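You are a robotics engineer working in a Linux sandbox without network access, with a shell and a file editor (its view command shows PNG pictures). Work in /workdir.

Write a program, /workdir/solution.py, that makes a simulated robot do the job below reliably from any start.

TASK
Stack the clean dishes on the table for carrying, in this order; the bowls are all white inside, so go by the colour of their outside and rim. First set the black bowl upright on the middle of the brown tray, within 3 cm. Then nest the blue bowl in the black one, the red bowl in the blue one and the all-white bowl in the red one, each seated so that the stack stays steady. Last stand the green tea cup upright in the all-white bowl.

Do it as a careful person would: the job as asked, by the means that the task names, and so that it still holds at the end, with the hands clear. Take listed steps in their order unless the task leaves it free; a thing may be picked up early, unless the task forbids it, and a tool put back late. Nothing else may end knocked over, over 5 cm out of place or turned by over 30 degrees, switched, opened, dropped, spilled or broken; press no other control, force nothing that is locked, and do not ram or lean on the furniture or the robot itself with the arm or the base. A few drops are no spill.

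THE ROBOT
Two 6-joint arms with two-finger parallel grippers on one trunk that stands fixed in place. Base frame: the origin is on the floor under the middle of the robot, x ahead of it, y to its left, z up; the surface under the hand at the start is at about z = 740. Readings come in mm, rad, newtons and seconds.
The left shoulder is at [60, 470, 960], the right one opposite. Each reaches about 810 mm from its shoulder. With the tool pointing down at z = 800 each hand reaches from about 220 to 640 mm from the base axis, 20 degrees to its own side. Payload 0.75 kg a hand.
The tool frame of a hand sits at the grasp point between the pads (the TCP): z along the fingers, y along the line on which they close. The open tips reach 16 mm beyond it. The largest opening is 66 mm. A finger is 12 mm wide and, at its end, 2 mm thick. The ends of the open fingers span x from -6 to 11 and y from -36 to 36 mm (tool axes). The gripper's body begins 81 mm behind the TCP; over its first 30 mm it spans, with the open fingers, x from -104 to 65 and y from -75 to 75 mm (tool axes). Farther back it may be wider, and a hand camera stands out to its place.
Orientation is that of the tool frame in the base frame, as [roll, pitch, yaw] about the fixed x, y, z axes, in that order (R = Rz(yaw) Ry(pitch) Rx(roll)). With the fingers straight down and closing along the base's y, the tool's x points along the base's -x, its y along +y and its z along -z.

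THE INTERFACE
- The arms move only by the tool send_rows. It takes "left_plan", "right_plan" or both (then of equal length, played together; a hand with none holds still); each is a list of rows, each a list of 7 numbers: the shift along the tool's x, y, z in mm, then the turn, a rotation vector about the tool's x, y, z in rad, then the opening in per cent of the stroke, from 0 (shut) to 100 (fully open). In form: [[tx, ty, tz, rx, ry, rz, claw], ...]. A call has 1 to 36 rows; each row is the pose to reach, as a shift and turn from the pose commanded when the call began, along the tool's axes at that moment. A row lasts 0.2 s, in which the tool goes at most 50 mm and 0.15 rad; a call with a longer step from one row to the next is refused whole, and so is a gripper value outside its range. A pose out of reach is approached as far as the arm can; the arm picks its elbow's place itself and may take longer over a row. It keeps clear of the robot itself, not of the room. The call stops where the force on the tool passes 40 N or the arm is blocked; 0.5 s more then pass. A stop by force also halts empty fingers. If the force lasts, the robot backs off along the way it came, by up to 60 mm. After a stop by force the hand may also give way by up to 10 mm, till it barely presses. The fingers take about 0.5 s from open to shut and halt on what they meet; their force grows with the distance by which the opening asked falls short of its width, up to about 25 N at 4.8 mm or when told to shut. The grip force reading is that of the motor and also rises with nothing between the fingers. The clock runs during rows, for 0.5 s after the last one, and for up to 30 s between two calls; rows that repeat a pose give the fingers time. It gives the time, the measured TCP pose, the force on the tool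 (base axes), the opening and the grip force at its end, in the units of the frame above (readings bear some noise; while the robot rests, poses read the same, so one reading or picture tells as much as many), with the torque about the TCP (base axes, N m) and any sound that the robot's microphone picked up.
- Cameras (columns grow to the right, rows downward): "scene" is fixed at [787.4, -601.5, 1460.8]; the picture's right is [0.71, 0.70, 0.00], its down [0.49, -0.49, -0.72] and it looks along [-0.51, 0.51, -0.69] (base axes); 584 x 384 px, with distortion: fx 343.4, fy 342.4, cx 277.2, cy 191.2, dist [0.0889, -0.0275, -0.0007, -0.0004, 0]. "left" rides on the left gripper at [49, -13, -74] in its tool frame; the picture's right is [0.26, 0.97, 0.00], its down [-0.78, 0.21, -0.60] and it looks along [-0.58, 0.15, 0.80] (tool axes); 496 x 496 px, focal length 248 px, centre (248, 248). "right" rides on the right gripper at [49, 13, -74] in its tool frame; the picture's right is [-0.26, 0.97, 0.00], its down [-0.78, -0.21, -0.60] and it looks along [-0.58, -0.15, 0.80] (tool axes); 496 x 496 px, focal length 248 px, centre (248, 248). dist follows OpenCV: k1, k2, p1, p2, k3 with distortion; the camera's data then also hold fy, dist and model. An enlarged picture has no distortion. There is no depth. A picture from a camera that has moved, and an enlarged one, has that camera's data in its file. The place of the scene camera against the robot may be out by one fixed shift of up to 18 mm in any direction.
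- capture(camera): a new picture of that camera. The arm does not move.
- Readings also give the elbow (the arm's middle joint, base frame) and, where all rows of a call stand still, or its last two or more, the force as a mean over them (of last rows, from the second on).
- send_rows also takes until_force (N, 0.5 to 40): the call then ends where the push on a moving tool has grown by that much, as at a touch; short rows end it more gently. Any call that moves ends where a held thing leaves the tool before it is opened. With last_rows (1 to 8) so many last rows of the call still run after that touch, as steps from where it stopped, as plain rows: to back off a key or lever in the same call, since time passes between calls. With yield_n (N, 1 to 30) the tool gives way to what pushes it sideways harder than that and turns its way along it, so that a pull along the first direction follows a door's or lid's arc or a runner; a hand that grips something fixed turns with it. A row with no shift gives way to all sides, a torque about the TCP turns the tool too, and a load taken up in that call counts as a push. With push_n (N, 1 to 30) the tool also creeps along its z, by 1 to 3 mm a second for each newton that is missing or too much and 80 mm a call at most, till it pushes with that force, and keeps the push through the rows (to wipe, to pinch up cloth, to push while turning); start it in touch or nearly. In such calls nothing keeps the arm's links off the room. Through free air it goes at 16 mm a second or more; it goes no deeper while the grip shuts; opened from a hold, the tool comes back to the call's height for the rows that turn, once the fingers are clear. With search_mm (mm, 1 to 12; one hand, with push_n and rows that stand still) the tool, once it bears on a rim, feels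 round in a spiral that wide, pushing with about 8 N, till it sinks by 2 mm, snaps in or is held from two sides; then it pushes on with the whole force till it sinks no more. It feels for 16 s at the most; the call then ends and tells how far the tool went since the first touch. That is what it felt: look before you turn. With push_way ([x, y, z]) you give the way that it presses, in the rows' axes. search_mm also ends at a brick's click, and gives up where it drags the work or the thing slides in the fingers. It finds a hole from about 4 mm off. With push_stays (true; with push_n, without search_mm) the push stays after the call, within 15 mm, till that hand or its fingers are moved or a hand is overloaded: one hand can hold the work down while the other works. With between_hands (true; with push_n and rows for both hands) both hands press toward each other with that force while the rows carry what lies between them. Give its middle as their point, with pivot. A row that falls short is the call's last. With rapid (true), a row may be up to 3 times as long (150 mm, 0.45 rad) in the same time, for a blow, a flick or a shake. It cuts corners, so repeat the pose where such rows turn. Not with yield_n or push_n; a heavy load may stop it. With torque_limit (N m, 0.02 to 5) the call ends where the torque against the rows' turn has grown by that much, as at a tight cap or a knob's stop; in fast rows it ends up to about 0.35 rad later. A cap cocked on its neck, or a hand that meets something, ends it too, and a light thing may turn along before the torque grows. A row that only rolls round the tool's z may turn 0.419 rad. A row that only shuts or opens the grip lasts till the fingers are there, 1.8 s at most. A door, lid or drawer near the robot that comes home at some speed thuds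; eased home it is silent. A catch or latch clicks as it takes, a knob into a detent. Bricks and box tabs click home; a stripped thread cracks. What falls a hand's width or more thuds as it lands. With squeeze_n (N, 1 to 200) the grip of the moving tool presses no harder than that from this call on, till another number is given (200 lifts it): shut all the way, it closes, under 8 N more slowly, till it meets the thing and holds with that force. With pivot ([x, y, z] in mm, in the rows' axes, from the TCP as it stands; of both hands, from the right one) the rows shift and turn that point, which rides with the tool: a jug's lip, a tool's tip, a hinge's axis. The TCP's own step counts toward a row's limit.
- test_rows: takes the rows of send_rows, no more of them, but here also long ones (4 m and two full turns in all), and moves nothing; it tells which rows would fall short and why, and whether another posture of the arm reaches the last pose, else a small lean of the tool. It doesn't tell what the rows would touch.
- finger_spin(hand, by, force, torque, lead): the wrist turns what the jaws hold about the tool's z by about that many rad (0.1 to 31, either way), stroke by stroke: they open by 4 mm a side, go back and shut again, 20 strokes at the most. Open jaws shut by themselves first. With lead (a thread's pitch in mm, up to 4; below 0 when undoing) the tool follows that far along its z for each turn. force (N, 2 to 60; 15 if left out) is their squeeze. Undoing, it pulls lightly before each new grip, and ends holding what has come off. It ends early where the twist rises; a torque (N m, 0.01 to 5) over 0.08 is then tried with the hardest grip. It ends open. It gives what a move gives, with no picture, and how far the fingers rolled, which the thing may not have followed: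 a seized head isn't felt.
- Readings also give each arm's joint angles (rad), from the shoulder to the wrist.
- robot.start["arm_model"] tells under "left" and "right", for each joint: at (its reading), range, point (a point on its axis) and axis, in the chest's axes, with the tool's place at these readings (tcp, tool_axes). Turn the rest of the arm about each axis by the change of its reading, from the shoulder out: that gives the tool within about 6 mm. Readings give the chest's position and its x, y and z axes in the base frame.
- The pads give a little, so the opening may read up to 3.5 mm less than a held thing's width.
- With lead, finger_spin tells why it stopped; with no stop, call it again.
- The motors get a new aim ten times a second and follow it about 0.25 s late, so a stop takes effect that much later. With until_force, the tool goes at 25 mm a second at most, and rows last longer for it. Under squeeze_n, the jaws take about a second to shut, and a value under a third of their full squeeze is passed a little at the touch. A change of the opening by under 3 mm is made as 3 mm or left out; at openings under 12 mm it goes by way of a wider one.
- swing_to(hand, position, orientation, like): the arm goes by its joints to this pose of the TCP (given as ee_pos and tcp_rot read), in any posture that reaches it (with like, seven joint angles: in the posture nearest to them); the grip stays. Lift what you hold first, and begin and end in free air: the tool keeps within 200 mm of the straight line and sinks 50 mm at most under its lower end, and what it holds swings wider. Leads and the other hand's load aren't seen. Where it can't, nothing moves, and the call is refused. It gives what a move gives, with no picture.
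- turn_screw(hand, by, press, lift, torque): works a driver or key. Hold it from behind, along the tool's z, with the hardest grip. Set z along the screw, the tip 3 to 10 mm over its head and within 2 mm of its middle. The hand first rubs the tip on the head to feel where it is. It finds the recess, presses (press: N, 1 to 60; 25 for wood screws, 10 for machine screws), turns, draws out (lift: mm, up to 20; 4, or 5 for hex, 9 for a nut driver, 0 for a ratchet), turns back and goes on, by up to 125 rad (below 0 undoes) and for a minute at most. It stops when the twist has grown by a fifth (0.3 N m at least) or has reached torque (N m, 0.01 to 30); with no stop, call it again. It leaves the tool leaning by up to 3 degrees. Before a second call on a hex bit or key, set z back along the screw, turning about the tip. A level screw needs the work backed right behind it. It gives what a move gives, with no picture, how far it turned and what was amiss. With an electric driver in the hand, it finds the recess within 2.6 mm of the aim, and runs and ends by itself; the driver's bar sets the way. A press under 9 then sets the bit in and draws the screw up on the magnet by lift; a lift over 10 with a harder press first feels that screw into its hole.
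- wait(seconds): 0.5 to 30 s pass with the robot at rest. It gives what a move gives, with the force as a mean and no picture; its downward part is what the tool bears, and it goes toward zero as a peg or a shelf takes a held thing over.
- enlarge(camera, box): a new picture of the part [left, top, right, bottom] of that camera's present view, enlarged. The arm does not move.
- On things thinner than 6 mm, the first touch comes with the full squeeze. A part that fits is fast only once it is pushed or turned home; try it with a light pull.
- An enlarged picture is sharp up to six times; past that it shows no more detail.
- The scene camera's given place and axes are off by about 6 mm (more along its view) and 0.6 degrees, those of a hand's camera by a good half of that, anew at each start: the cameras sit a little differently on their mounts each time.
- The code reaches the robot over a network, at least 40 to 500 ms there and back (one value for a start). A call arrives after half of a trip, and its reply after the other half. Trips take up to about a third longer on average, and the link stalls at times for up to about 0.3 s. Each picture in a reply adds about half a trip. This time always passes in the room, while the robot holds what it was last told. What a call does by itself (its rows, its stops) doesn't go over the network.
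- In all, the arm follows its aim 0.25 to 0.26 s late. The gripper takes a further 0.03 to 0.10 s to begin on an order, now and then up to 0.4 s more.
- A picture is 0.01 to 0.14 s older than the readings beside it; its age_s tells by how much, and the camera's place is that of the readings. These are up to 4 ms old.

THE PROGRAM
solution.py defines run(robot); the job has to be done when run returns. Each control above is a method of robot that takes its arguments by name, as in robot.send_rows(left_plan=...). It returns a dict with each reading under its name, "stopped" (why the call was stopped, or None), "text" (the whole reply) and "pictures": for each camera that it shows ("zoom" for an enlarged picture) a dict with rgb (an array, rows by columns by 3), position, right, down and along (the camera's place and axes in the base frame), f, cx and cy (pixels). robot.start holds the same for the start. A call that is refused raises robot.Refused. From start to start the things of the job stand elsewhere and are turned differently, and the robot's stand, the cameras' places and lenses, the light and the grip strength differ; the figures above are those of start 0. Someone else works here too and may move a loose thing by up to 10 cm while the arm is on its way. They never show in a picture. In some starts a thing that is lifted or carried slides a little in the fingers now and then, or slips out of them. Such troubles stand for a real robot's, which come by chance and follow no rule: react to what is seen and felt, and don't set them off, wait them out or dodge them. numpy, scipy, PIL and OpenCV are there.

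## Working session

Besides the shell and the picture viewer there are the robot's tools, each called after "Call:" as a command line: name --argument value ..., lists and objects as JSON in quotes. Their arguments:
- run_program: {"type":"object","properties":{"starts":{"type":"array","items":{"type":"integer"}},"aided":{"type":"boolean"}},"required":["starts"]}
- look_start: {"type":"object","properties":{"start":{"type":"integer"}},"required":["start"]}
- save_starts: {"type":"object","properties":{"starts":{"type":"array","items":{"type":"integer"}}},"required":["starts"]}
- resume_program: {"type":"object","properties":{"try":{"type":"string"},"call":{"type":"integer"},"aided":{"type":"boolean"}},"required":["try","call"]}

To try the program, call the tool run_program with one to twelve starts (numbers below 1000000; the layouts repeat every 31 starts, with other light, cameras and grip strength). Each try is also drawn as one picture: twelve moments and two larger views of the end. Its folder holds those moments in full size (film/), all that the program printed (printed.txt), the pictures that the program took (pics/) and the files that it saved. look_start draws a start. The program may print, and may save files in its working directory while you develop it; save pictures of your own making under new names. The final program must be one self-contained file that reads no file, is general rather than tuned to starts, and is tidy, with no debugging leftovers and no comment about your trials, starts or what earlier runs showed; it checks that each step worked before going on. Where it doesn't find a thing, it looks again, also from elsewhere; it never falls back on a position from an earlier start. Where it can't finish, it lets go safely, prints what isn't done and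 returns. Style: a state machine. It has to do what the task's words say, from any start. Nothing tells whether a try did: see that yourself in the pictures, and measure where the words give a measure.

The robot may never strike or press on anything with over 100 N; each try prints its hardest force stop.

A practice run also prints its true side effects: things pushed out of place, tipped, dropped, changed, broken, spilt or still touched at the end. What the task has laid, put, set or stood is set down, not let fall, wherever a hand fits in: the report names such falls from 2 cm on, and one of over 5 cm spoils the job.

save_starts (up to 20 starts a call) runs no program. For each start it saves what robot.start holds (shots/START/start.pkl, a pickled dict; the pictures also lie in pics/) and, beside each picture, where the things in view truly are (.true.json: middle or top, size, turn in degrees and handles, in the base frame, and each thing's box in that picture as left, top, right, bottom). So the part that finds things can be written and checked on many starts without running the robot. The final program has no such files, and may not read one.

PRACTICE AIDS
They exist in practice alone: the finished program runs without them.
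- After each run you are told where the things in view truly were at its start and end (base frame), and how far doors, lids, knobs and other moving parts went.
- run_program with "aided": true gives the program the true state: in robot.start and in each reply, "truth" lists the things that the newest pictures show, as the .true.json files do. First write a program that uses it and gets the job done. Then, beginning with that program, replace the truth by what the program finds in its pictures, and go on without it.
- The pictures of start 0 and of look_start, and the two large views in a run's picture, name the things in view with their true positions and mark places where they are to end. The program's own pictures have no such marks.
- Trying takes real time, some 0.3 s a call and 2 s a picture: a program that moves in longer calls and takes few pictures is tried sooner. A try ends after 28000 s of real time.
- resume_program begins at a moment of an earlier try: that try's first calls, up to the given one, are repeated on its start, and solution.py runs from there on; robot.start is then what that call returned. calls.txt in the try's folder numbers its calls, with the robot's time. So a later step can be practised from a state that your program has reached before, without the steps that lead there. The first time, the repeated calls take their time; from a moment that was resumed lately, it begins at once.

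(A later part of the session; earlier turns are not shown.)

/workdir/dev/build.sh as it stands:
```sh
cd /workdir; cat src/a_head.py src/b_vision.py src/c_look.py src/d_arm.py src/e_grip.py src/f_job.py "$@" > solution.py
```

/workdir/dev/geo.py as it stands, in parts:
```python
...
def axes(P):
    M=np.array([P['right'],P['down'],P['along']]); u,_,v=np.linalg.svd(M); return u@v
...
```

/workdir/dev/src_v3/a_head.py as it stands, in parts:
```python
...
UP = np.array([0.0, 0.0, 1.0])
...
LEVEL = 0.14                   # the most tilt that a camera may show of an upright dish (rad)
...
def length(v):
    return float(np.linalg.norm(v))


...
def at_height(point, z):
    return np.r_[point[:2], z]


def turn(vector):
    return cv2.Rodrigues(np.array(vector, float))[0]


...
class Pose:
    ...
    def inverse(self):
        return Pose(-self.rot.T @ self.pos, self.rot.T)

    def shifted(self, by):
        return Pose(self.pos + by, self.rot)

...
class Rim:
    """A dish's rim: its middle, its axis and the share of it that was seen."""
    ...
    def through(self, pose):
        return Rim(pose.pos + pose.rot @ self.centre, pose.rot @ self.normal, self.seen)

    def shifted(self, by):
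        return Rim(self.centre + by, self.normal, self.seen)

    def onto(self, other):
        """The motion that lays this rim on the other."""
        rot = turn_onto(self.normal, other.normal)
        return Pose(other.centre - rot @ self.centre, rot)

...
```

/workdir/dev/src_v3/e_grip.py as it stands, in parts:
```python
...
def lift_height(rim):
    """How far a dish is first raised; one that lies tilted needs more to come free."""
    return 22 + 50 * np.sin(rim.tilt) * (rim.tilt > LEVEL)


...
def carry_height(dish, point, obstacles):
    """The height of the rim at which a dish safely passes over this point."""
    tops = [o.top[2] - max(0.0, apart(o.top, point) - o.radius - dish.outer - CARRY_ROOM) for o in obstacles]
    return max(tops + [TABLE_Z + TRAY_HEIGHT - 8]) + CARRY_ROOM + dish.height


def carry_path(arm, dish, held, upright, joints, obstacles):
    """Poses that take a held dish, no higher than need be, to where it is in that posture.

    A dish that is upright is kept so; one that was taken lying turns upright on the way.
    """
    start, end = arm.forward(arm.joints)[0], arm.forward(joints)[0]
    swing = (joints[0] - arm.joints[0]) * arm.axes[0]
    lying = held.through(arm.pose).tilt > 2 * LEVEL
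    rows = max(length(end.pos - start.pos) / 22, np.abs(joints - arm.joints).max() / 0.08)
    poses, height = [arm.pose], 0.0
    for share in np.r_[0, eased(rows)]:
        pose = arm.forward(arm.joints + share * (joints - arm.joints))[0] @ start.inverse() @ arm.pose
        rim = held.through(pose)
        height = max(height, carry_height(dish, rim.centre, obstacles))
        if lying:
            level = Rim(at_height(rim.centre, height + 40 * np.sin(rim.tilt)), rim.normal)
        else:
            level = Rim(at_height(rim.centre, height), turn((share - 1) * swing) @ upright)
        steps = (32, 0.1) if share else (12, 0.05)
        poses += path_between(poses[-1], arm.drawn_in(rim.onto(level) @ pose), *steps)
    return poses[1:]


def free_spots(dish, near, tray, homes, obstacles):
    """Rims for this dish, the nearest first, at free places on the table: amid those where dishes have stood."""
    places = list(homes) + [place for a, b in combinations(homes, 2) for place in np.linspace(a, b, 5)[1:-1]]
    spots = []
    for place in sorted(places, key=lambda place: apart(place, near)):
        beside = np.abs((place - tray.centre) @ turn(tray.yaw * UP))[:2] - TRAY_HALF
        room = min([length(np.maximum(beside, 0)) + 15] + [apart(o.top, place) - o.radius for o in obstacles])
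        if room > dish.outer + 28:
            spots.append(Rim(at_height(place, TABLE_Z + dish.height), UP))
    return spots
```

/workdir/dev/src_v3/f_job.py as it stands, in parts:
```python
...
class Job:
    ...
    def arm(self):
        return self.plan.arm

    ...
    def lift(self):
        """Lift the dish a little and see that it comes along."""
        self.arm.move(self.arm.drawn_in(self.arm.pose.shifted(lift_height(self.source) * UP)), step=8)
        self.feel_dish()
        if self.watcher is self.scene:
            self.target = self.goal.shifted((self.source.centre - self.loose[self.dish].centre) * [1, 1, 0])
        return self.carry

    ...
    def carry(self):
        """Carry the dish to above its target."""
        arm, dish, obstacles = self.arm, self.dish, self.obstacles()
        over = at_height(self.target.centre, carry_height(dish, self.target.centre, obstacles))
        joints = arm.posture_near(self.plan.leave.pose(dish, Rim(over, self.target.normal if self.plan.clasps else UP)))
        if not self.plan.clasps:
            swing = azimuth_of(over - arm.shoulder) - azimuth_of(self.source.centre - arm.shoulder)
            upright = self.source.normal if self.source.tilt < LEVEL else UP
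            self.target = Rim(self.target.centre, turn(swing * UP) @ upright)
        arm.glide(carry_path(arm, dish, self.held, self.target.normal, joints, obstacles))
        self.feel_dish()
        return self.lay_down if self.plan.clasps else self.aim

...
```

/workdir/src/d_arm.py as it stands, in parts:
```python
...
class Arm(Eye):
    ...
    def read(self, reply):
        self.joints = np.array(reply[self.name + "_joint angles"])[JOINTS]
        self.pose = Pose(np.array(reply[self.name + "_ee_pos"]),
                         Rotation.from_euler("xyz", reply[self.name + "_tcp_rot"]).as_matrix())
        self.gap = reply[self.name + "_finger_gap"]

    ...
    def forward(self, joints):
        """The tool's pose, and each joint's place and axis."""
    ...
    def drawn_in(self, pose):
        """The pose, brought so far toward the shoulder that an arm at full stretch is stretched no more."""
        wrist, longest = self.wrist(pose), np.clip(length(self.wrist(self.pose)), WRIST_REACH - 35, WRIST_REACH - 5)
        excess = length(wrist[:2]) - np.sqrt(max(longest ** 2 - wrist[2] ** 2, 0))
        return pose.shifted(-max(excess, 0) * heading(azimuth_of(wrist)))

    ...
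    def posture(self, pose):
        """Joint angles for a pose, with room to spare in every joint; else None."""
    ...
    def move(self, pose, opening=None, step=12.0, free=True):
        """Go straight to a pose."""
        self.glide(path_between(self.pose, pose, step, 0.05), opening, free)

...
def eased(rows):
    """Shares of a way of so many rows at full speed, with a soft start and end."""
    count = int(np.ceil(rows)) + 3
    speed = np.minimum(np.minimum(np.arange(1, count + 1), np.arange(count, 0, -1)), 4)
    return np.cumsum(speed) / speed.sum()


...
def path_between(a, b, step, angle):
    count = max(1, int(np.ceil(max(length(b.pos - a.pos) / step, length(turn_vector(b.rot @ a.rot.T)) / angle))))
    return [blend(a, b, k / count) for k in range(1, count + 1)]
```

```bash
cd /workdir && cat runs/024_start133/trace.txt | cut -c1-230
```

```text
offsets [array([ 2.9, -2.9, -0.6]), array([-3.3,  0.3,  6. ])]
SURVEY #208 t0
   #218 stack_fault white [304. -89. 853.] d[ 0. -0.  0.] n0.3 s0.84  TRUE [325 -87 822]t0y-110 [325 -87 808]t0y70
SEARCH #218 t0
   #220 lying green at [ 594. -118.  800.] ['[433. -77. 775.] n[-95.  31.   5.] s0.00'] 0.3s TRUE [489 -87 771]t87y-108
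CHOOSE #220 t0
    green right az 0/0 f-1 p-0.30 c4.4 tray [299.6 -87.5 760. ] cans [] shift [ 0.   0.  -7.2]
REACH #220 t0
   #222 reach green [457. -70. 776.] d[24.  7.  1.] n86.9 s0.76  TRUE [489 -87 771]t87y-108
CLASP #222 t296
   #224 clasp green [453. -71. 773.] d[-4. -1. -2.] n88.3 s0.78 togo [ 1.8 -3.8 50.6] TRUE [489 -87 771]t87y-108
   #226 clasp green [453. -70. 774.] d[-0.  1.  0.] n87.9 s0.69 togo [-6.3  9.8 48.7] TRUE [489 -87 771]t87y-108
   #228 clasp green [451. -70. 772.] d[-2. -0. -1.] n88.7 s0.47 togo [ 1.5  0.7 22. ] TRUE [489 -87 771]t87y-108
   #230 clasp green [450. -69. 774.] d[-1.  1.  2.] n88.7 s0.33 togo [ 0.1  1.  -1.4] TRUE [490 -85 771]t87y-108
   #232 clasp green [451. -69. 774.] d[ 0.  0. -0.] n88.8 s0.39 togo [-1.9  0.1 -0.9] TRUE [490 -85 771]t87y-108
PINCH #232 t308
   F [6.1 5.2 0.1] gap 63.8 z 780.0
LIFT #233 t310
   #235 feel_dish green [449. -68. 841.] d[0. 1. 0.] n88.3 s0.38 gap 63.8 bite 50.0 [49.3  1.  -8.4] [ 54.7   0.2 -16.9] TRUE [488 -83 838]t87y-107
CARRY #235 t313
   #238 feel_dish green [ 454. -142.  998.] d[ 0. -0. -0.] n86.9 s0.40 gap 63.8 bite 50.2 [49.6  0.9 -8.3] [ 54.8  -0.  -16.6] TRUE [ 447 -108  997]t88y11
LAY_DOWN #238 t324
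LET_GO #239 t331
RELEASE #246 t339
SURVEY #250 t350
   #252 find_dishes green [ 453. -123.  777.] d[-14.  36. -53.] n25.6 s0.97  TRUE [465 -85 771]t87y11
   #256 find_dishes green [ 453. -123.  778.] d[-55. -13. -51.] n25.7 s0.99  TRUE [465 -85 771]t87y11
   #257 find_dishes green [ 452. -122.  777.] d[ 45.  -5. -53.] n25.7 s0.99  TRUE [465 -85 771]t87y11
   #260 stack_fault white [305. -89. 854.] d[ 0. -0.  1.] n0.2 s0.83  TRUE [325 -87 822]t0y-110 [325 -87 808]t0y70
SEARCH #260 t350
   #262 lying green at [305. -89. 878.] ['[ 453. -124.  775.] n[ 23. -97.   5.] s0.00'] 0.7s TRUE [465 -85 771]t87y11
CHOOSE #262 t350
    green right az -199/-123 f-1 p0.45 c4.5 tray [299.6 -87.5 760. ] cans [] shift [ 0.   0.  -7.2]
WATCH #262 t350
   #265 find_stack white [321. -84. 851.] d[ 1. -2. -2.] n0.9 s0.93  TRUE [325 -87 822]t0y-110 [325 -87 808]t0y70
REACH #265 t360
   #268 reach green [ 469. -123.  763.] d[ 15.   1. -12.] n86.2 s0.99  TRUE [465 -85 771]t87y11
STRADDLE #268 t368
   #270 straddle green [ 467. -123.  768.] d[-2.  1.  5.] n84.2 s0.68 togo [-5.4  3.2 27.5] TRUE [465 -85 771]t87y11
   #272 straddle green [ 467. -120.  767.] d[ 0.  3. -1.] n85.5 s0.72 togo [-0.8 -0.5  3.3] TRUE [465 -85 771]t87y11
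   #274 straddle green [ 466. -119.  768.] d[-1.  1.  0.] n80.7 s0.51 togo [-0.6  0.2  5.5] TRUE [465 -85 771]t87y11
   #276 straddle green [ 468. -122.  768.] d[ 1. -2.  1.] n83.9 s0.72 togo [-1.1  1.8 27. ] TRUE [465 -85 771]t87y11
   #278 straddle green [ 467. -120.  768.] d[-1.  2. -0.] n85.2 s0.65 togo [-2.7 -0.8 -1.1] TRUE [465 -85 771]t87y11
PINCH #278 t378
   F [-4.4 -1.8  6.6] gap 6.6 z 789.1
LIFT #279 t380
   #281 feel_dish green [ 463. -125.  842.] d[-5. -6.  4.] n82.1 s0.45 gap 6.4 bite 19.4 [  6.1 -26.7  -4.2] [ 23.7  -0.6 -52.2] TRUE [463 -86 842]t87y8
CARRY #281 t383
   #284 feel_dish green [316. -84. 967.] d[ 4.  1. -3.] n5.8 s0.67 gap 6.3 bite 14.0 [  7.1 -29.6   0.1] [ 25.8   2.5 -51.1] TRUE [320 -88 926]t5y49 [325 -87 822]t0y-110
AIM #284 t393
   #286 sight green [314. -82. 966.] d[-3.  2.  2.] n6.1 s0.75 above 90.8 aside [-8.7  1.3] tilt 6.0 F [ 6.1 15.5 -0.8] TRUE [320 -88 926]t5y49 [325 -87 822]t0y-110
LOWER #286 t393
   #288 sight green [328. -94. 895.] d[ 6. -8. -3.] n1.4 s0.52 above 19.8 aside [  6.2 -10.6] tilt 1.9 F [-2.6 -7.9  0.6] TRUE [331 -98 859]t1y49 [325 -87 822]t0y-110
   #290 sight green [315. -75. 909.] d[-5.  7.  7.] n3.2 s0.50 above 33.0 aside [-7.5  8.8] tilt 2.4 F [ -4.2 -13.6  -3.3] TRUE [321 -84 865]t1y49 [325 -87 822]t0y-110
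   #292 sight green [329. -90. 899.] d[ 4. -7. -7.] n1.9 s0.58 above 23.7 aside [ 6.8 -5.7] tilt 2.4 F [ 6.1 17.5 -3.5] TRUE [333 -92 862]t2y49 [325 -87 822]t0y-110
   #294 sight green [317. -78. 909.] d[-4.  6.  6.] n2.4 s0.51 above 33.3 aside [-5.2  6.2] tilt 1.6 F [ -4.8 -14.   -1.8] TRUE [323 -87 866]t0y49 [325 -87 822]t0y-110
   #296 sight green [323. -84. 904.] d[0. 0. 0.] n1.2 s0.51 above 28.9 aside [ 0.5 -0.3] tilt 0.4 F [ 5.9 16.9 -3.2] TRUE [330 -93 861]t2y49 [325 -87 822]t0y-110
   #298 sight green [326. -89. 882.] d[ 5. -6. -6.] n1.5 s0.55 above 6.7 aside [ 4.2 -4.6] tilt 2.3 F [-0.8  2.5  5.8] TRUE [330 -91 845]t2y49 [326 -87 822]t0y-110
SET_DOWN #298 t405
   #304 sight green [326. -87. 876.] d[ 1.  0. -1.] n2.1 s0.54 above 0.7 aside [ 4.7 -3.3] tilt 2.8 F [-1.3 -0.6 -1.4] TRUE [330 -89 840]t2y50 [329 -88 822]t1y-111
   F [-1.3 -0.6 -1.4] gap 6.3 z 877.1
RELEASE #304 t412
CHECK #308 t422
   #309 check green [327. -85. 876.] d[ 6. -1.  1.] n0.4 s0.97 above 0.7 aside [ 5.7 -1.4] tilt 0.6 F [ 3.  10.7  1.5] TRUE [331 -88 840]t1y50 [329 -88 822]t1y-111
SURVEY #309 t422
   #313 stack_fault green [308. -87. 874.] d[ 3.  2. -4.] n0.7 s0.94  TRUE [331 -88 840]t1y50 [329 -88 822]t1y-111
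REPORT #313 t425
END ['bowl[329 -88 775]t0y131', 'tray[321 -87 750]t0y-92', 'bowl[329 -88 795]t0y-75', 'bowl[329 -88 808]t0y69', 'bowl[329 -88 822]t1y-111', ' cup[331 -88 840]t1y50']
```

View /workdir/runs/024_start133/film.png

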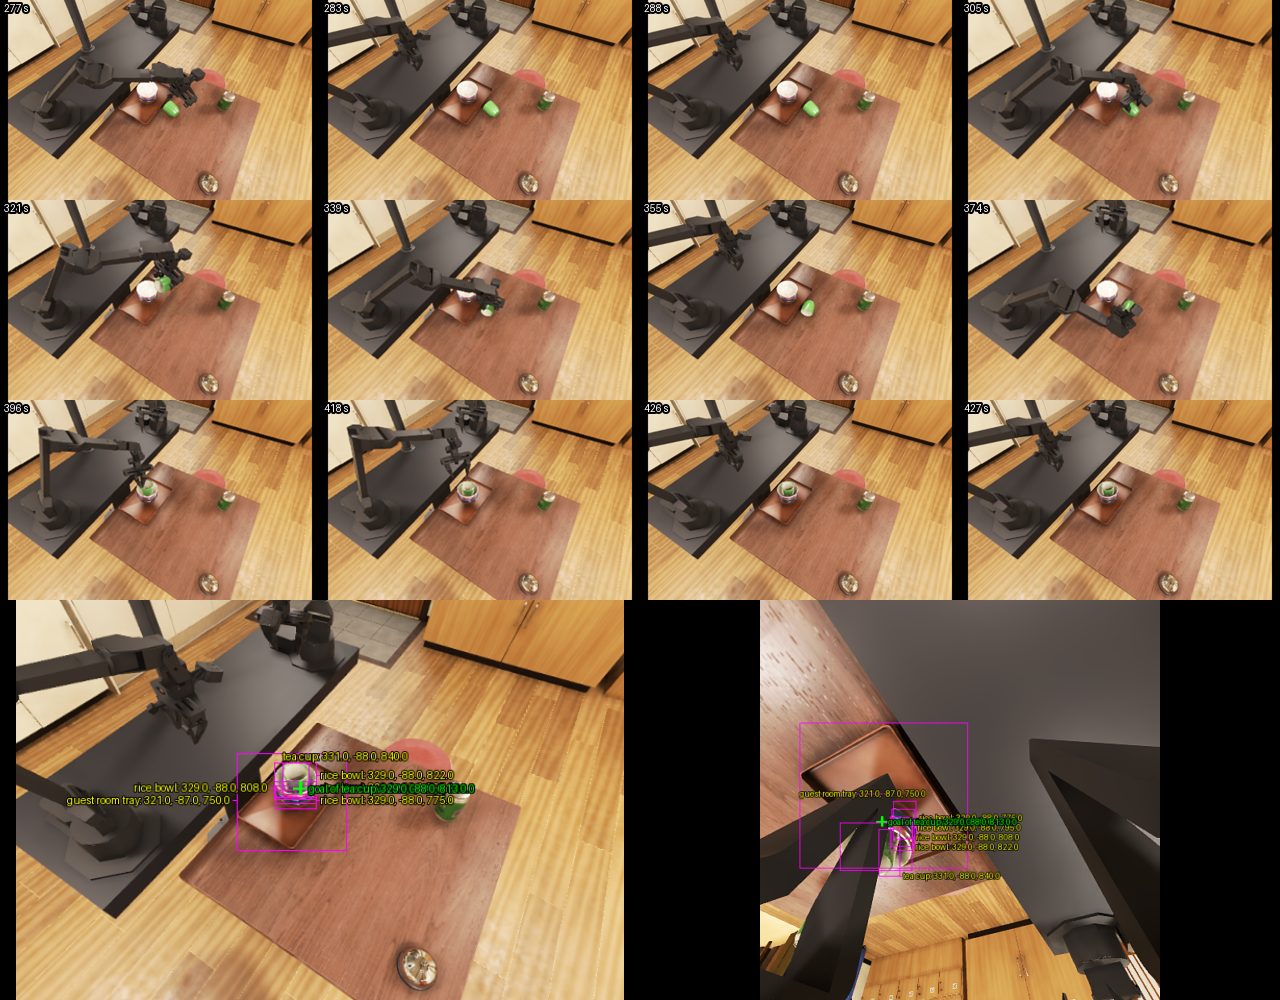

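```bash
cd /workdir && grep -h -A9 "^AIM" runs/020_start12[4-8]/trace.txt | grep -E "AIM|sight" | cut -c1-150 | head -120
```

```text
AIM #20 t35
   #23 sight black [323. -75. 869.] d[-1. -0.  8.] n2.4 s0.66 above 64.2 aside [-4.2  1.7] tilt 2.4 F [-8.9 18.  -2.6] TRUE [326 -81 835]t2y46
   #25 sight black [332. -74. 836.] d[5. 2. 4.] n0.4 s0.75 above 31.2 aside [4.9 2.1] tilt 0.4 F [ 0.  -2.5  3.4] TRUE [339 -80 805]t0y46
   #27 sight black [333. -75. 822.] d[6. 2. 6.] n0.4 s0.76 above 17.2 aside [5.3 1.7] tilt 0.4 F [-0.8  1.6  1.9] TRUE [338 -81 789]t1y46
   #34 sight black [330. -77. 805.] d[ 3.  1. -0.] n0.9 s0.78 above -0.2 aside [ 2.4 -0.5] tilt 0.9 F [-3.3  6.9 -0.7] TRUE [338 -82 775]t1y46
AIM #67 t102
   #69 sight blue [328. -60. 883.] d[-6. 14.  5.] n2.2 s0.89 above 70.2 aside [-11.6  16.2] tilt 3.3 F [-7.5 -9.  -2.2] TRUE [329 -67 861]t3y139 [338 
   #71 sight blue [335. -74. 840.] d[-4.  2. -2.] n1.3 s0.86 above 27.1 aside [-3.6  2.1] tilt 0.5 F [0.9 2.2 4.2] TRUE [335 -81 818]t0y139 [338 -82 7
   #73 sight blue [337. -75. 824.] d[-1.  1. -0.] n1.7 s0.85 above 11.4 aside [-1.3  1.2] tilt 0.4 F [0.9 3.1 4.9] TRUE [337 -81 802]t0y139 [338 -82 7
   #78 sight blue [339. -73. 818.] d[-0.  0.  0.] n1.9 s0.84 above 5.4 aside [0.6 2.3] tilt 0.9 F [-2.1 -1.3 -0.5] TRUE [339 -80 796]t1y139 [339 -80 7
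AIM #105 t158
   #107 sight red [329. -85. 913.] d[-9.  1.  6.] n5.9 s0.74 above 68.1 aside [-5.   4.5] tilt 3.5 F [-7.5 18.2 -4.1] TRUE [329 -82 882]t1y59 [339 -80
   #109 sight red [333. -85. 873.] d[-1.  1. -1.] n4.5 s0.90 above 28.8 aside [0.8 0.1] tilt 1.2 F [ 1.2 -2.   4.8] TRUE [337 -84 843]t2y59 [339 -80 7
   #111 sight red [332. -83. 855.] d[ 0.  0. -1.] n5.8 s0.87 above 10.4 aside [0.6 1.1] tilt 0.1 F [ 0.5 -1.3  2.9] TRUE [337 -82 826]t2y60 [339 -80 7
   #116 sight red [334. -81. 845.] d[0. 0. 0.] n6.0 s0.86 above 1.1 aside [3.1 1.8] tilt 0.6 F [ 1.7 -4.9  0.4] TRUE [340 -80 816]t3y60 [339 -80 796]t
AIM #146 t217
   #148 sight white [326. -52. 920.] d[-1. 15.  3.] n6.4 s0.90 above 71.3 aside [-15.1  22.7] tilt 7.6 F [ 7.2  9.4 -6. ] TRUE [325 -61 898]t7y-100 [3
   #150 sight white [336. -72. 869.] d[-6.  3. -4.] n2.2 s0.90 above 21.7 aside [-4.5  1.3] tilt 1.4 F [0.1 2.5 5.5] TRUE [335 -79 848]t1y-100 [340 -8
   #152 sight white [339. -72. 860.] d[-1.  1. -0.] n1.9 s0.90 above 12.2 aside [-1.1  0.5] tilt 0.4 F [2.2 2.3 3.8] TRUE [338 -79 839]t1y-100 [340 -8
   #158 sight white [340. -72. 852.] d[-1.  1.  0.] n2.4 s0.91 above 4.2 aside [-0.3  0.9] tilt 1.0 F [5.6 6.6 0.1] TRUE [340 -78 831]t2y-100 [340 -78
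AIM #184 t275
   #186 sight green [342. -58. 963.] d[ 3. 15.  4.] n1.0 s0.80 above 86.2 aside [-0.4 17.1] tilt 1.5 F [ 4.6  7.  -5. ] TRUE [339 -64 934]t2y-120 [340
   #188 sight green [339. -72. 902.] d[-2.  1. -2.] n2.0 s0.82 above 25.7 aside [-2.4  0.7] tilt 0.6 F [0.8 2.5 4.5] TRUE [336 -78 873]t1y-119 [340 -7
   #190 sight green [340. -72. 887.] d[-1.  1. -0.] n2.4 s0.82 above 11.1 aside [-0.8  0.5] tilt 0.3 F [-0.9  1.9  4.8] TRUE [338 -77 859]t2y-119 [340
   #197 sight green [341. -71. 877.] d[-1.  1. -0.] n1.9 s0.83 above 0.7 aside [0.4 0.5] tilt 0.6 F [-2.  -4.4 -6.4] TRUE [339 -77 848]t1y-119 [340 -7
AIM #23 t40
   #26 sight black [ 351. -159.  884.] d[-5. -2. -3.] n3.2 s0.76 above 78.7 aside [ -6.5 -13.8] tilt 3.2 F [ 6.3 14.7 -4.4] TRUE [ 340 -154  854]t3y87
   #28 sight black [ 355. -146.  832.] d[-3. -4. -4.] n0.4 s0.81 above 26.7 aside [-1.7 -0.6] tilt 0.4 F [ -6.4 -14.4   0.8] TRUE [ 350 -141  803]t1y8
   #30 sight black [ 351. -149.  811.] d[-5. -2. -4.] n0.2 s0.81 above 6.4 aside [-6.4 -3.4] tilt 0.2 F [2.1 4.4 4.1] TRUE [ 345 -144  783]t1y87
   #36 sight black [ 350. -149.  803.] d[-6. -2. -2.] n1.9 s0.83 above -1.5 aside [-7.3 -3. ] tilt 1.9 F [ 0.5 -1.9 -3.5] TRUE [ 346 -144  776]t2y87
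AIM #69 t97
   #71 sight blue [ 344. -142.  879.] d[-4.  1.  3.] n2.0 s0.81 above 63.8 aside [-1.7  0.9] tilt 3.2 F [ -8.6 -10.3  -0.4] TRUE [ 344 -145  854]t3y13
   #73 sight blue [ 349. -146.  846.] d[ 3. -3. -0.] n1.6 s0.81 above 30.3 aside [ 3.  -3.6] tilt 0.7 F [2.2 3.3 4.8] TRUE [ 351 -149  821]t1y135 [ 34
   #75 sight blue [ 348. -144.  827.] d[ 1. -1. -0.] n1.5 s0.75 above 11.7 aside [ 1.4 -1.3] tilt 0.2 F [-0.1  2.6  5.2] TRUE [ 349 -146  802]t0y135 [
   #80 sight blue [ 350. -142.  820.] d[1. 0. 1.] n2.5 s0.75 above 4.4 aside [3.  0.6] tilt 1.2 F [-3.7 -0.5 -0.6] TRUE [ 351 -144  795]t1y135 [ 351 -
AIM #104 t144
AIM #110 t156
   #112 sight red [ 345. -140.  916.] d[-1.  3.  3.] n2.3 s0.90 above 78.4 aside [-1.7  3.5] tilt 0.3 F [ -8.1 -11.2  -2.7] TRUE [ 347 -141  891]t1y13
   #114 sight red [ 354. -145.  867.] d[ 4. -3.  0.] n2.9 s0.85 above 29.4 aside [ 5.3 -2.8] tilt 0.8 F [1.7 2.2 5.8] TRUE [ 355 -147  842]t2y134 [ 35
   #116 sight red [ 349. -143.  848.] d[ 1. -0. -0.] n2.5 s0.83 above 11.2 aside [-0.5 -1.1] tilt 0.1 F [2.4 2.5 6. ] TRUE [ 349 -145  824]t1y134 [ 35
   #121 sight red [ 350. -143.  837.] d[ 1. -1. -0.] n2.4 s0.81 above -0.3 aside [-0.2 -1.2] tilt 0.1 F [-2.5 -1.8 -2.8] TRUE [ 350 -144  813]t1y134 [
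AIM #144 t203
AIM #150 t214
   #152 sight red [ 348. -141.  912.] d[-4.  0.  9.] n3.9 s0.86 above 82.1 aside [-1.5  3.8] tilt 2.8 F [ -7.  -11.9  -3.3] TRUE [ 351 -143  888]t3y-1
   #154 sight red [ 353. -147.  857.] d[ 4. -2.  1.] n1.7 s0.84 above 27.6 aside [ 2.  -2.9] tilt 0.5 F [1.7 4.3 5.3] TRUE [ 353 -149  833]t1y-165 [ 3
   #156 sight red [ 350. -144.  843.] d[ 1. -1. -0.] n1.6 s0.83 above 13.3 aside [-1.3 -0.2] tilt 0.2 F [2.7 2.  6.1] TRUE [ 350 -146  819]t0y-165 [ 3
   #162 sight red [ 352. -145.  832.] d[ 1. -1.  1.] n2.1 s0.81 above 1.7 aside [-0.1 -0.4] tilt 0.7 F [ 4.4  5.5 -1.2] TRUE [ 352 -146  807]t1y-166 [
AIM #188 t268
   #190 sight white [ 343. -141.  928.] d[-3. -0. 10.] n3.5 s0.86 above 85.7 aside [-6.6  4.1] tilt 2.1 F [10.1 12.4 -0.9] TRUE [ 345 -142  904]t3y131
   #192 sight white [ 355. -147.  871.] d[ 3. -1.  1.] n1.8 s0.85 above 29.0 aside [ 4.1 -2.4] tilt 0.4 F [0.  3.6 6.1] TRUE [ 355 -149  847]t1y130 [ 
   #194 sight white [ 354. -146.  855.] d[ 1. -1. -0.] n1.3 s0.85 above 12.3 aside [ 2.2 -1.1] tilt 0.4 F [2.8 2.3 6.6] TRUE [ 353 -148  830]t0y129 [ 
   #200 sight white [ 352. -145.  843.] d[ 0. -0.  0.] n1.6 s0.85 above 1.3 aside [ 0.3 -0.5] tilt 0.3 F [ 0.6  0.5 -6.3] TRUE [ 352 -147  819]t1y130 
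AIM #224 t320
   #226 sight green [ 345. -139.  958.] d[-9.  6. 10.] n1.5 s0.82 above 95.5 aside [-3.7  5.3] tilt 0.8 F [12.9 13.4 -1.1] TRUE [ 349 -141  927]t1y22 
   #228 sight green [ 351. -152.  889.] d[ 4. -4.  0.] n0.5 s0.84 above 26.3 aside [ 1.9 -8.4] tilt 0.8 F [-2.6 -1.7  1.3] TRUE [ 354 -154  859]t0y21 
   #230 sight green [ 348. -144.  889.] d[0. 0. 0.] n0.5 s0.84 above 26.6 aside [-1.7 -0.3] tilt 0.6 F [ -9.2 -12.5  -1.5] TRUE [ 350 -146  859]t0y21 
   #232 sight green [ 353. -143.  876.] d[ 1. -1. -0.] n1.3 s0.83 above 13.6 aside [4.  0.4] tilt 0.6 F [1.6 3.6 6.3] TRUE [ 356 -145  846]t1y20 [ 351
   #239 sight green [ 354. -142.  864.] d[ 0. -1. -0.] n1.8 s0.79 above 0.7 aside [4.2 1.5] tilt 1.0 F [ 1.  -1.9 -3.1] TRUE [ 357 -143  833]t1y21 [ 3
AIM #22 t40
   #25 sight black [334. -45. 879.] d[-2.  6. 13.] n4.1 s0.61 above 74.0 aside [-11.4   7.8] tilt 4.1 F [-9.4 18.3 -2.3] TRUE [341 -46 845]t3y-77
   #27 sight black [357. -42. 842.] d[10.  9. 10.] n0.2 s0.67 above 37.5 aside [11.1 11.3] tilt 0.2 F [ 1.8 -4.5  4.6] TRUE [368 -41 812]t1y-76
   #29 sight black [351. -47. 844.] d[ 6.  6. 12.] n0.5 s0.65 above 38.6 aside [5.6 6.8] tilt 0.5 F [-5.6 10.7  0.9] TRUE [361 -47 810]t1y-76
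   #31 sight black [355. -49. 828.] d[ 7.  6. 10.] n0.6 s0.66 above 23.2 aside [8.7 4.4] tilt 0.6 F [ 0.8 -1.7  4.6] TRUE [366 -48 797]t1y-76
   #41 sight black [357. -52. 806.] d[7. 6. 1.] n2.1 s0.70 above 1.3 aside [10.8  1.1] tilt 2.1 F [ 1.4 -4.4 -1.2] TRUE [369 -52 776]t3y-76
AIM #85 t128
   #87 sight blue [361. -35. 878.] d[-1. 19.  8.] n2.5 s0.80 above 70.7 aside [ 0.4 12.9] tilt 1.8 F [ -7.4 -12.7  -1.3] TRUE [362 -43 861]t2y-168 [36
   #89 sight blue [363. -48. 835.] d[ 1. -3.  0.] n4.0 s0.85 above 28.5 aside [ 0.7 -2.6] tilt 0.6 F [0.7 3.8 4.3] TRUE [363 -58 819]t1y-167 [362 -53 
   #91 sight blue [363. -46. 818.] d[ 1. -1.  0.] n4.2 s0.85 above 11.5 aside [ 0.4 -1.3] tilt 0.2 F [1.1 2.6 4.4] TRUE [362 -56 802]t0y-168 [362 -54 
   #96 sight blue [365. -44. 813.] d[-0. -0.  1.] n5.4 s0.85 above 6.4 aside [2.1 0.9] tilt 1.2 F [-3.3 -4.1 -3.3] TRUE [365 -53 797]t1y-168 [364 -53 
AIM #122 t185
   #124 sight red [360. -59. 900.] d[-8. -7.  4.] n3.8 s0.65 above 69.1 aside [2.1 1.8] tilt 1.9 F [-7.5 19.3 -4.2] TRUE [364 -54 883]t1y136 [365 -53 
   #126 sight red [361. -56. 854.] d[ 4.  4. -2.] n2.5 s0.81 above 23.0 aside [1.5 5.9] tilt 0.3 F [ 1.2 -3.9  4.8] TRUE [365 -48 838]t2y137 [365 -53 
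   #128 sight red [362. -61. 844.] d[2. 1. 0.] n2.6 s0.87 above 12.4 aside [1.9 0.9] tilt 0.4 F [-3.2  6.4  2.8] TRUE [365 -53 827]t2y137 [365 -53 796
   #134 sight red [362. -63. 835.] d[1. 0. 0.] n3.0 s0.87 above 3.7 aside [ 1.5 -0.6] tilt 0.6 F [  4.6 -11.5   0. ] TRUE [366 -54 819]t2y136 [365 -54
AIM #159 t244
   #161 sight white [367. -29. 923.] d[10. 23.  5.] n3.0 s0.76 above 72.1 aside [ 1.7 18.2] tilt 3.0 F [ -7.9 -11.5  -4.3] TRUE [363 -37 907]t2y176 [3
   #163 sight white [365. -52. 878.] d[ 0. -4.  1.] n5.1 s0.85 above 29.2 aside [-2.9 -7.3] tilt 0.6 F [ 9.7 10.8 -4.1] TRUE [361 -61 864]t2y176 [365 
   #165 sight white [369. -45. 858.] d[-0. -1. -1.] n5.2 s0.84 above 8.4 aside [-0.2 -1.8] tilt 0.4 F [-1.3 -3.6  3.9] TRUE [364 -55 843]t2y176 [365 -
   #170 sight white [370. -43. 851.] d[ 0. -0.  0.] n5.8 s0.84 above 1.4 aside [ 0.3 -0.9] tilt 0.4 F [-0.9 -1.4 -4.3] TRUE [365 -54 836]t2y176 [365 -
AIM #194 t302
   #196 sight green [373. -35. 952.] d[10. 19.  6.] n3.4 s0.81 above 80.4 aside [ 8.2 13.7] tilt 3.1 F [13.2 14.7 -1.6] TRUE [369 -41 930]t2y166 [365 
   #198 sight green [370. -47. 899.] d[ 1. -1.  0.] n5.8 s0.85 above 28.2 aside [ 1.  -1.8] tilt 0.8 F [16.3 15.7 -1.8] TRUE [364 -54 877]t2y165 [365 
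   #200 sight green [369. -45. 880.] d[ 0. -0. -1.] n5.6 s0.81 above 9.2 aside [-1.2 -0.9] tilt 0.4 F [2.4 3.  5.7] TRUE [362 -53 858]t1y166 [365 -54 
   #206 sight green [371. -43. 873.] d[0. 1. 0.] n5.8 s0.79 above 1.8 aside [0.8 0. ] tilt 0.2 F [-6.7 -8.  -6.4] TRUE [364 -53 851]t2y165 [365 -53 83
AIM #20 t33
   #23 sight black [311. -71. 848.] d[-5.  5.  9.] n1.3 s0.60 above 43.4 aside [-11.9   7.2] tilt 1.3 F [-4.8  9.2  0.9] TRUE [321 -55 814]t2y165
   #25 sight black [323. -80. 831.] d[-0. -2. -3.] n1.1 s0.63 above 25.9 aside [ 0.2 -2.7] tilt 1.1 F [-9.8 16.5  0.1] TRUE [337 -56 809]t2y165
   #27 sight black [324. -73. 818.] d[-0.  2.  2.] n1.2 s0.62 above 12.8 aside [1.3 5. ] tilt 1.2 F [ 2.2 -1.9  4.9] TRUE [337 -51 790]t3y166
   #29 sight black [318. -86. 800.] d[ -5. -11. -14.] n0.9 s0.64 above -4.6 aside [-4.5 -8.1] tilt 0.9 F [-6.5  8.3  3.2] TRUE [337 -53 789]t2y166
   #37 sight black [325. -82. 796.] d[-3. -3. -9.] n1.7 s0.66 above -8.9 aside [ 1.7 -4.4] tilt 1.7 F [-8.8 13.6 -1.3] TRUE [339 -57 775]t1y166
AIM #70 t93
   #72 sight blue [337. -42. 884.] d[-3.  6.  7.] n2.6 s0.90 above 70.8 aside [-6.3  5.5] tilt 0.2 F [ -7.1 -12.8  -2.4] TRUE [335 -52 861]t1y0 [340 -
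   #74 sight blue [345. -50. 842.] d[ 4. -2.  0.] n2.5 s0.90 above 29.0 aside [ 3.6 -1.9] tilt 0.4 F [1.2 3.  5.3] TRUE [344 -59 819]t1y0 [340 -57 775
   #76 sight blue [341. -49. 824.] d[ 1. -1. -0.] n2.9 s0.90 above 11.5 aside [ 0.2 -0.7] tilt 0.2 F [1.7 0.2 4.9] TRUE [341 -58 802]t0y0 [340 -57 775
   #81 sight blue [341. -47. 819.] d[ 1. -1.  0.] n2.1 s0.88 above 5.8 aside [0.9 1.6] tilt 1.2 F [2.5 5.6 0. ] TRUE [342 -55 796]t1y0 [342 -55 775]t0
AIM #107 t145
   #109 sight red [337. -73. 918.] d[  4. -12.  10.] n2.1 s0.78 above 80.9 aside [ -5.4 -11.1] tilt 1.1 F [ 12.2 -20.9  -0.9] TRUE [333 -68 895]t0y-12
   #111 sight red [347. -63. 867.] d[-1.  0. -1.] n3.2 s0.83 above 29.6 aside [2.3 0.1] tilt 0.6 F [ 1.4 -3.5  4.3] TRUE [343 -56 844]t1y-121 [342 -55
   #113 sight red [346. -64. 849.] d[-1. -1.  0.] n2.5 s0.85 above 12.1 aside [-0.  -0.4] tilt 0.3 F [ 1.4 -4.2  4.8] TRUE [340 -56 827]t1y-121 [342 -
   #119 sight red [347. -63. 840.] d[-0.  0.  0.] n2.9 s0.86 above 2.3 aside [0.9 0.5] tilt 0.6 F [ 2.3 -3.4 -3.8] TRUE [342 -55 817]t1y-121 [342 -55 
AIM #146 t200
   #148 sight white [335. -41. 930.] d[-1.  8.  6.] n3.4 s0.67 above 74.9 aside [-9.1  4.8] tilt 1.6 F [ 8.5 11.2 -4.2] TRUE [330 -50 908]t1y36 [342 -
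   #150 sight white [345. -48. 881.] d[ 4. -1. -0.] n2.0 s0.86 above 26.3 aside [ 2.7 -1.9] tilt 0.2 F [0.4 2.3 4.4] TRUE [343 -57 860]t1y36 [342 -55 
   #152 sight white [343. -46. 867.] d[ 1. -1. -0.] n2.0 s0.85 above 11.7 aside [1.  0.3] tilt 0.1 F [2.1 1.3 3.9] TRUE [342 -54 845]t1y35 [342 -55 81
   #157 sight white [343. -46. 859.] d[ 0. -1.  1.] n1.7 s0.84 above 4.0 aside [0.9 0.1] tilt 1.2 F [-1.  -0.6 -4.7] TRUE [342 -54 838]t2y35 [343 -54 
AIM #181 t252
   #183 sight green [346. -42. 970.] d[ 1. 12. 11.] n3.9 s0.76 above 86.8 aside [1.7 5. ] tilt 2.3 F [11.8 11.6 -3. ] TRUE [340 -49 942]t1y144 [342 -5
   #185 sight green [346. -48. 910.] d[ 3. -2. -1.] n0.3 s0.82 above 26.9 aside [ 2.9 -1.5] tilt 1.6 F [2.  2.5 4.6] TRUE [344 -55 882]t2y144 [342 -54
   #187 sight green [345. -48. 895.] d[ 1. -1. -0.] n1.3 s0.81 above 11.7 aside [ 2.1 -1.9] tilt 0.5 F [0.9 1.7 4.5] TRUE [343 -54 867]t2y144 [342 -54
   #194 sight green [345. -47. 884.] d[ 1. -0. -0.] n1.3 s0.75 above 0.6 aside [ 2.4 -0.6] tilt 0.4 F [-0.2 -0.7 -2.9] TRUE [343 -53 855]t2y143 [342 -
AIM #20 t35
   #23 sight black [333.  50. 850.] d[4. 0. 4.] n1.2 s0.69 above 44.5 aside [4.5 5.1] tilt 1.2 F [-7.8 13.9 -1.2] TRUE [327  52 818]t1y69
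   #25 sight black [331.  48. 817.] d[2. 2. 1.] n0.3 s0.81 above 12.3 aside [1.9 3.1] tilt 0.3 F [ 1.9 -1.6  4.9] TRUE [326  50 787]t1y69
   #33 sight black [332.  44. 805.] d[1. 1. 0.] n2.1 s0.83 above 0.5 aside [ 3.4 -0.7] tilt 2.1 F [-5.7  8.4 -0.1] TRUE [328  45 775]t2y69
AIM #66 t88
   #68 sight blue [308.  62. 888.] d[-10.  17.   7.] n3.2 s0.85 above 70.7 aside [-17.7  15.4] tilt 2.5 F [ -6.1 -15.1  -0.7] TRUE [312  58 862]t3y4 [
   #70 sight blue [324.  43. 843.] d[-1. -2. -0.] n1.6 s0.88 above 25.7 aside [-1.8 -3.9] tilt 0.8 F [1.4 3.3 5.2] TRUE [328  39 817]t1y4 [329  44 775
   #72 sight blue [327.  46. 831.] d[-0. -1. -0.] n1.4 s0.88 above 13.5 aside [ 0.7 -0.5] tilt 0.5 F [-10.3 -17.1  -0.4] TRUE [330  43 805]t1y4 [329  
   #78 sight blue [326.  43. 817.] d[-1. -0.  0.] n1.1 s0.87 above -1.0 aside [-0.2 -3.4] tilt 0.2 F [-4.7 -4.9 -1.7] TRUE [329  40 790]t0y4 [329  40 
AIM #105 t141
```

```bash
cd /workdir && python - <<'E'
p='src/e_grip.py'; s=open(p).read()
old=s[s.index('def carry_path'):s.index('def free_spots')]
new='''def carry_path(arm, dish, held, target, joints, obstacles):
    """Poses that take a held dish, no higher than need be, to where it is over its target in that posture.

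    A dish that is upright is kept so.  One that was taken lying turns on the way, and needs more room to turn upright.
    """
    start, end = arm.forward(arm.joints)[0], arm.forward(joints)[0]
    swing = (joints[0] - arm.joints[0]) * arm.axes[0]
    lying = held.through(arm.pose).tilt > 2 * LEVEL
    rows = max(length(end.pos - start.pos) / 22, np.abs(joints - arm.joints).max() / 0.08)
    poses, height = [arm.pose], 0.0
    for share in np.r_[0, eased(rows)]:
        pose = arm.forward(arm.joints + share * (joints - arm.joints))[0] @ start.inverse() @ arm.pose
        rim = held.through(pose)
        height = max(height, carry_height(dish, rim.centre, obstacles))
        if lying:
            level = Rim(at_height(rim.centre, height + (-35 if target.on_edge else 40) * np.sin(rim.tilt)), rim.normal)
        else:
            level = Rim(at_height(rim.centre, height), turn((share - 1) * swing) @ target.normal)
        steps = (32, 0.1) if share else (12, 0.05)
        poses += path_between(poses[-1], arm.drawn_in(rim.onto(level) @ pose), *steps)
    return poses[1:]


'''
s=s.replace(old,new)
open(p,'w').write(s)
p='src/f_job.py'; s=open(p).read()
s=s.replace("carry_path(arm, dish, self.held, self.target.normal, joints, obstacles)","carry_path(arm, dish, self.held, self.target, joints, obstacles)")
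s=s.replace('''        """Lift the dish a little and see that it comes along."""
        self.arm.move(self.arm.drawn_in(self.arm.pose.shifted(lift_height(self.source) * UP)), step=8)
''','''        """Lift the dish a little and see that it comes along."""
        height = 30 if self.plan.clasps else lift_height(self.source)
        self.arm.move(self.arm.drawn_in(self.arm.pose.shifted(height * UP)), step=8)
''')
open(p,'w').write(s)
E
cat dev/t40.py; sh dev/build.sh dev/trace.py; python -c "import solution"
```

```text
from lib import *
import time
from multiprocessing import Pool
class R: pass
r=R(); r.start=pickle.load(open('/workdir/shots/0/start.pkl','rb')); arms=[]; arms+=[Arm(r,h,arms) for h in('left','right')]
for b in arms: b.joints=park_posture(b)
def one(k):
    rng=np.random.default_rng(k); s=k%20
    T=json.load(open(f'/workdir/shots/{s}/pics/000_scene.true.json'))['things']; tr=[t for t in T if 'tray' in t['name']][0]; T.remove(tr)
    tray=Tray(np.r_[tr['centre'][:2],760.],np.radians(tr['yaw'])); homes=[np.array(t['centre']) for t in T[:5]]
    seat=Rim(at_height(tray.centre,885.),UP); ob=[Obstacle(at_height(tray.centre,860.),58)]+[Obstacle(np.r_[t['centre'][:2],862.],45) for t in T if 'can' in t['name']]
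    while True:
        p=at_height(tray.centre+(homes[4]-tray.centre)*rng.uniform(0,1)+rng.normal(size=3)*55,773)
        if min(apart(p,o.top)-o.radius for o in ob)>38: break
    src=cup_on_side(p,rng.uniform(0,7)); t=time.time()
    pl=best_plan(arms,CUP,src,seat,ob)
    if pl and pl.cost<=AWKWARD: return 'rim',pl.cost,p,time.time()-t
    tp=turning_plan(arms,src,free_spots(CUP,p,tray,homes,ob),seat,ob)
    if tp: return 'clasp',tp[0].cost,p,time.time()-t
    return ('awk' if pl else 'none'),pl.cost if pl else 0,np.r_[p[:2],apart(p,tray.centre),np.degrees(azimuth_of(src.normal)),np.degrees(azimuth_of(tray.centre-p))],time.time()-t
with Pool(2) as P: O=P.map(one,range(160))
for k in ('rim','clasp','awk','none'):
    o=[x for x in O if x[0]==k]; print(k,len(o),np.percentile([x[1] for x in o]+[0],[50,90,100]),'t',np.percentile([x[3] for x in o]+[0],[50,100]))
    if k in('awk','none'): print(*[x[2].round() for x in o])
```

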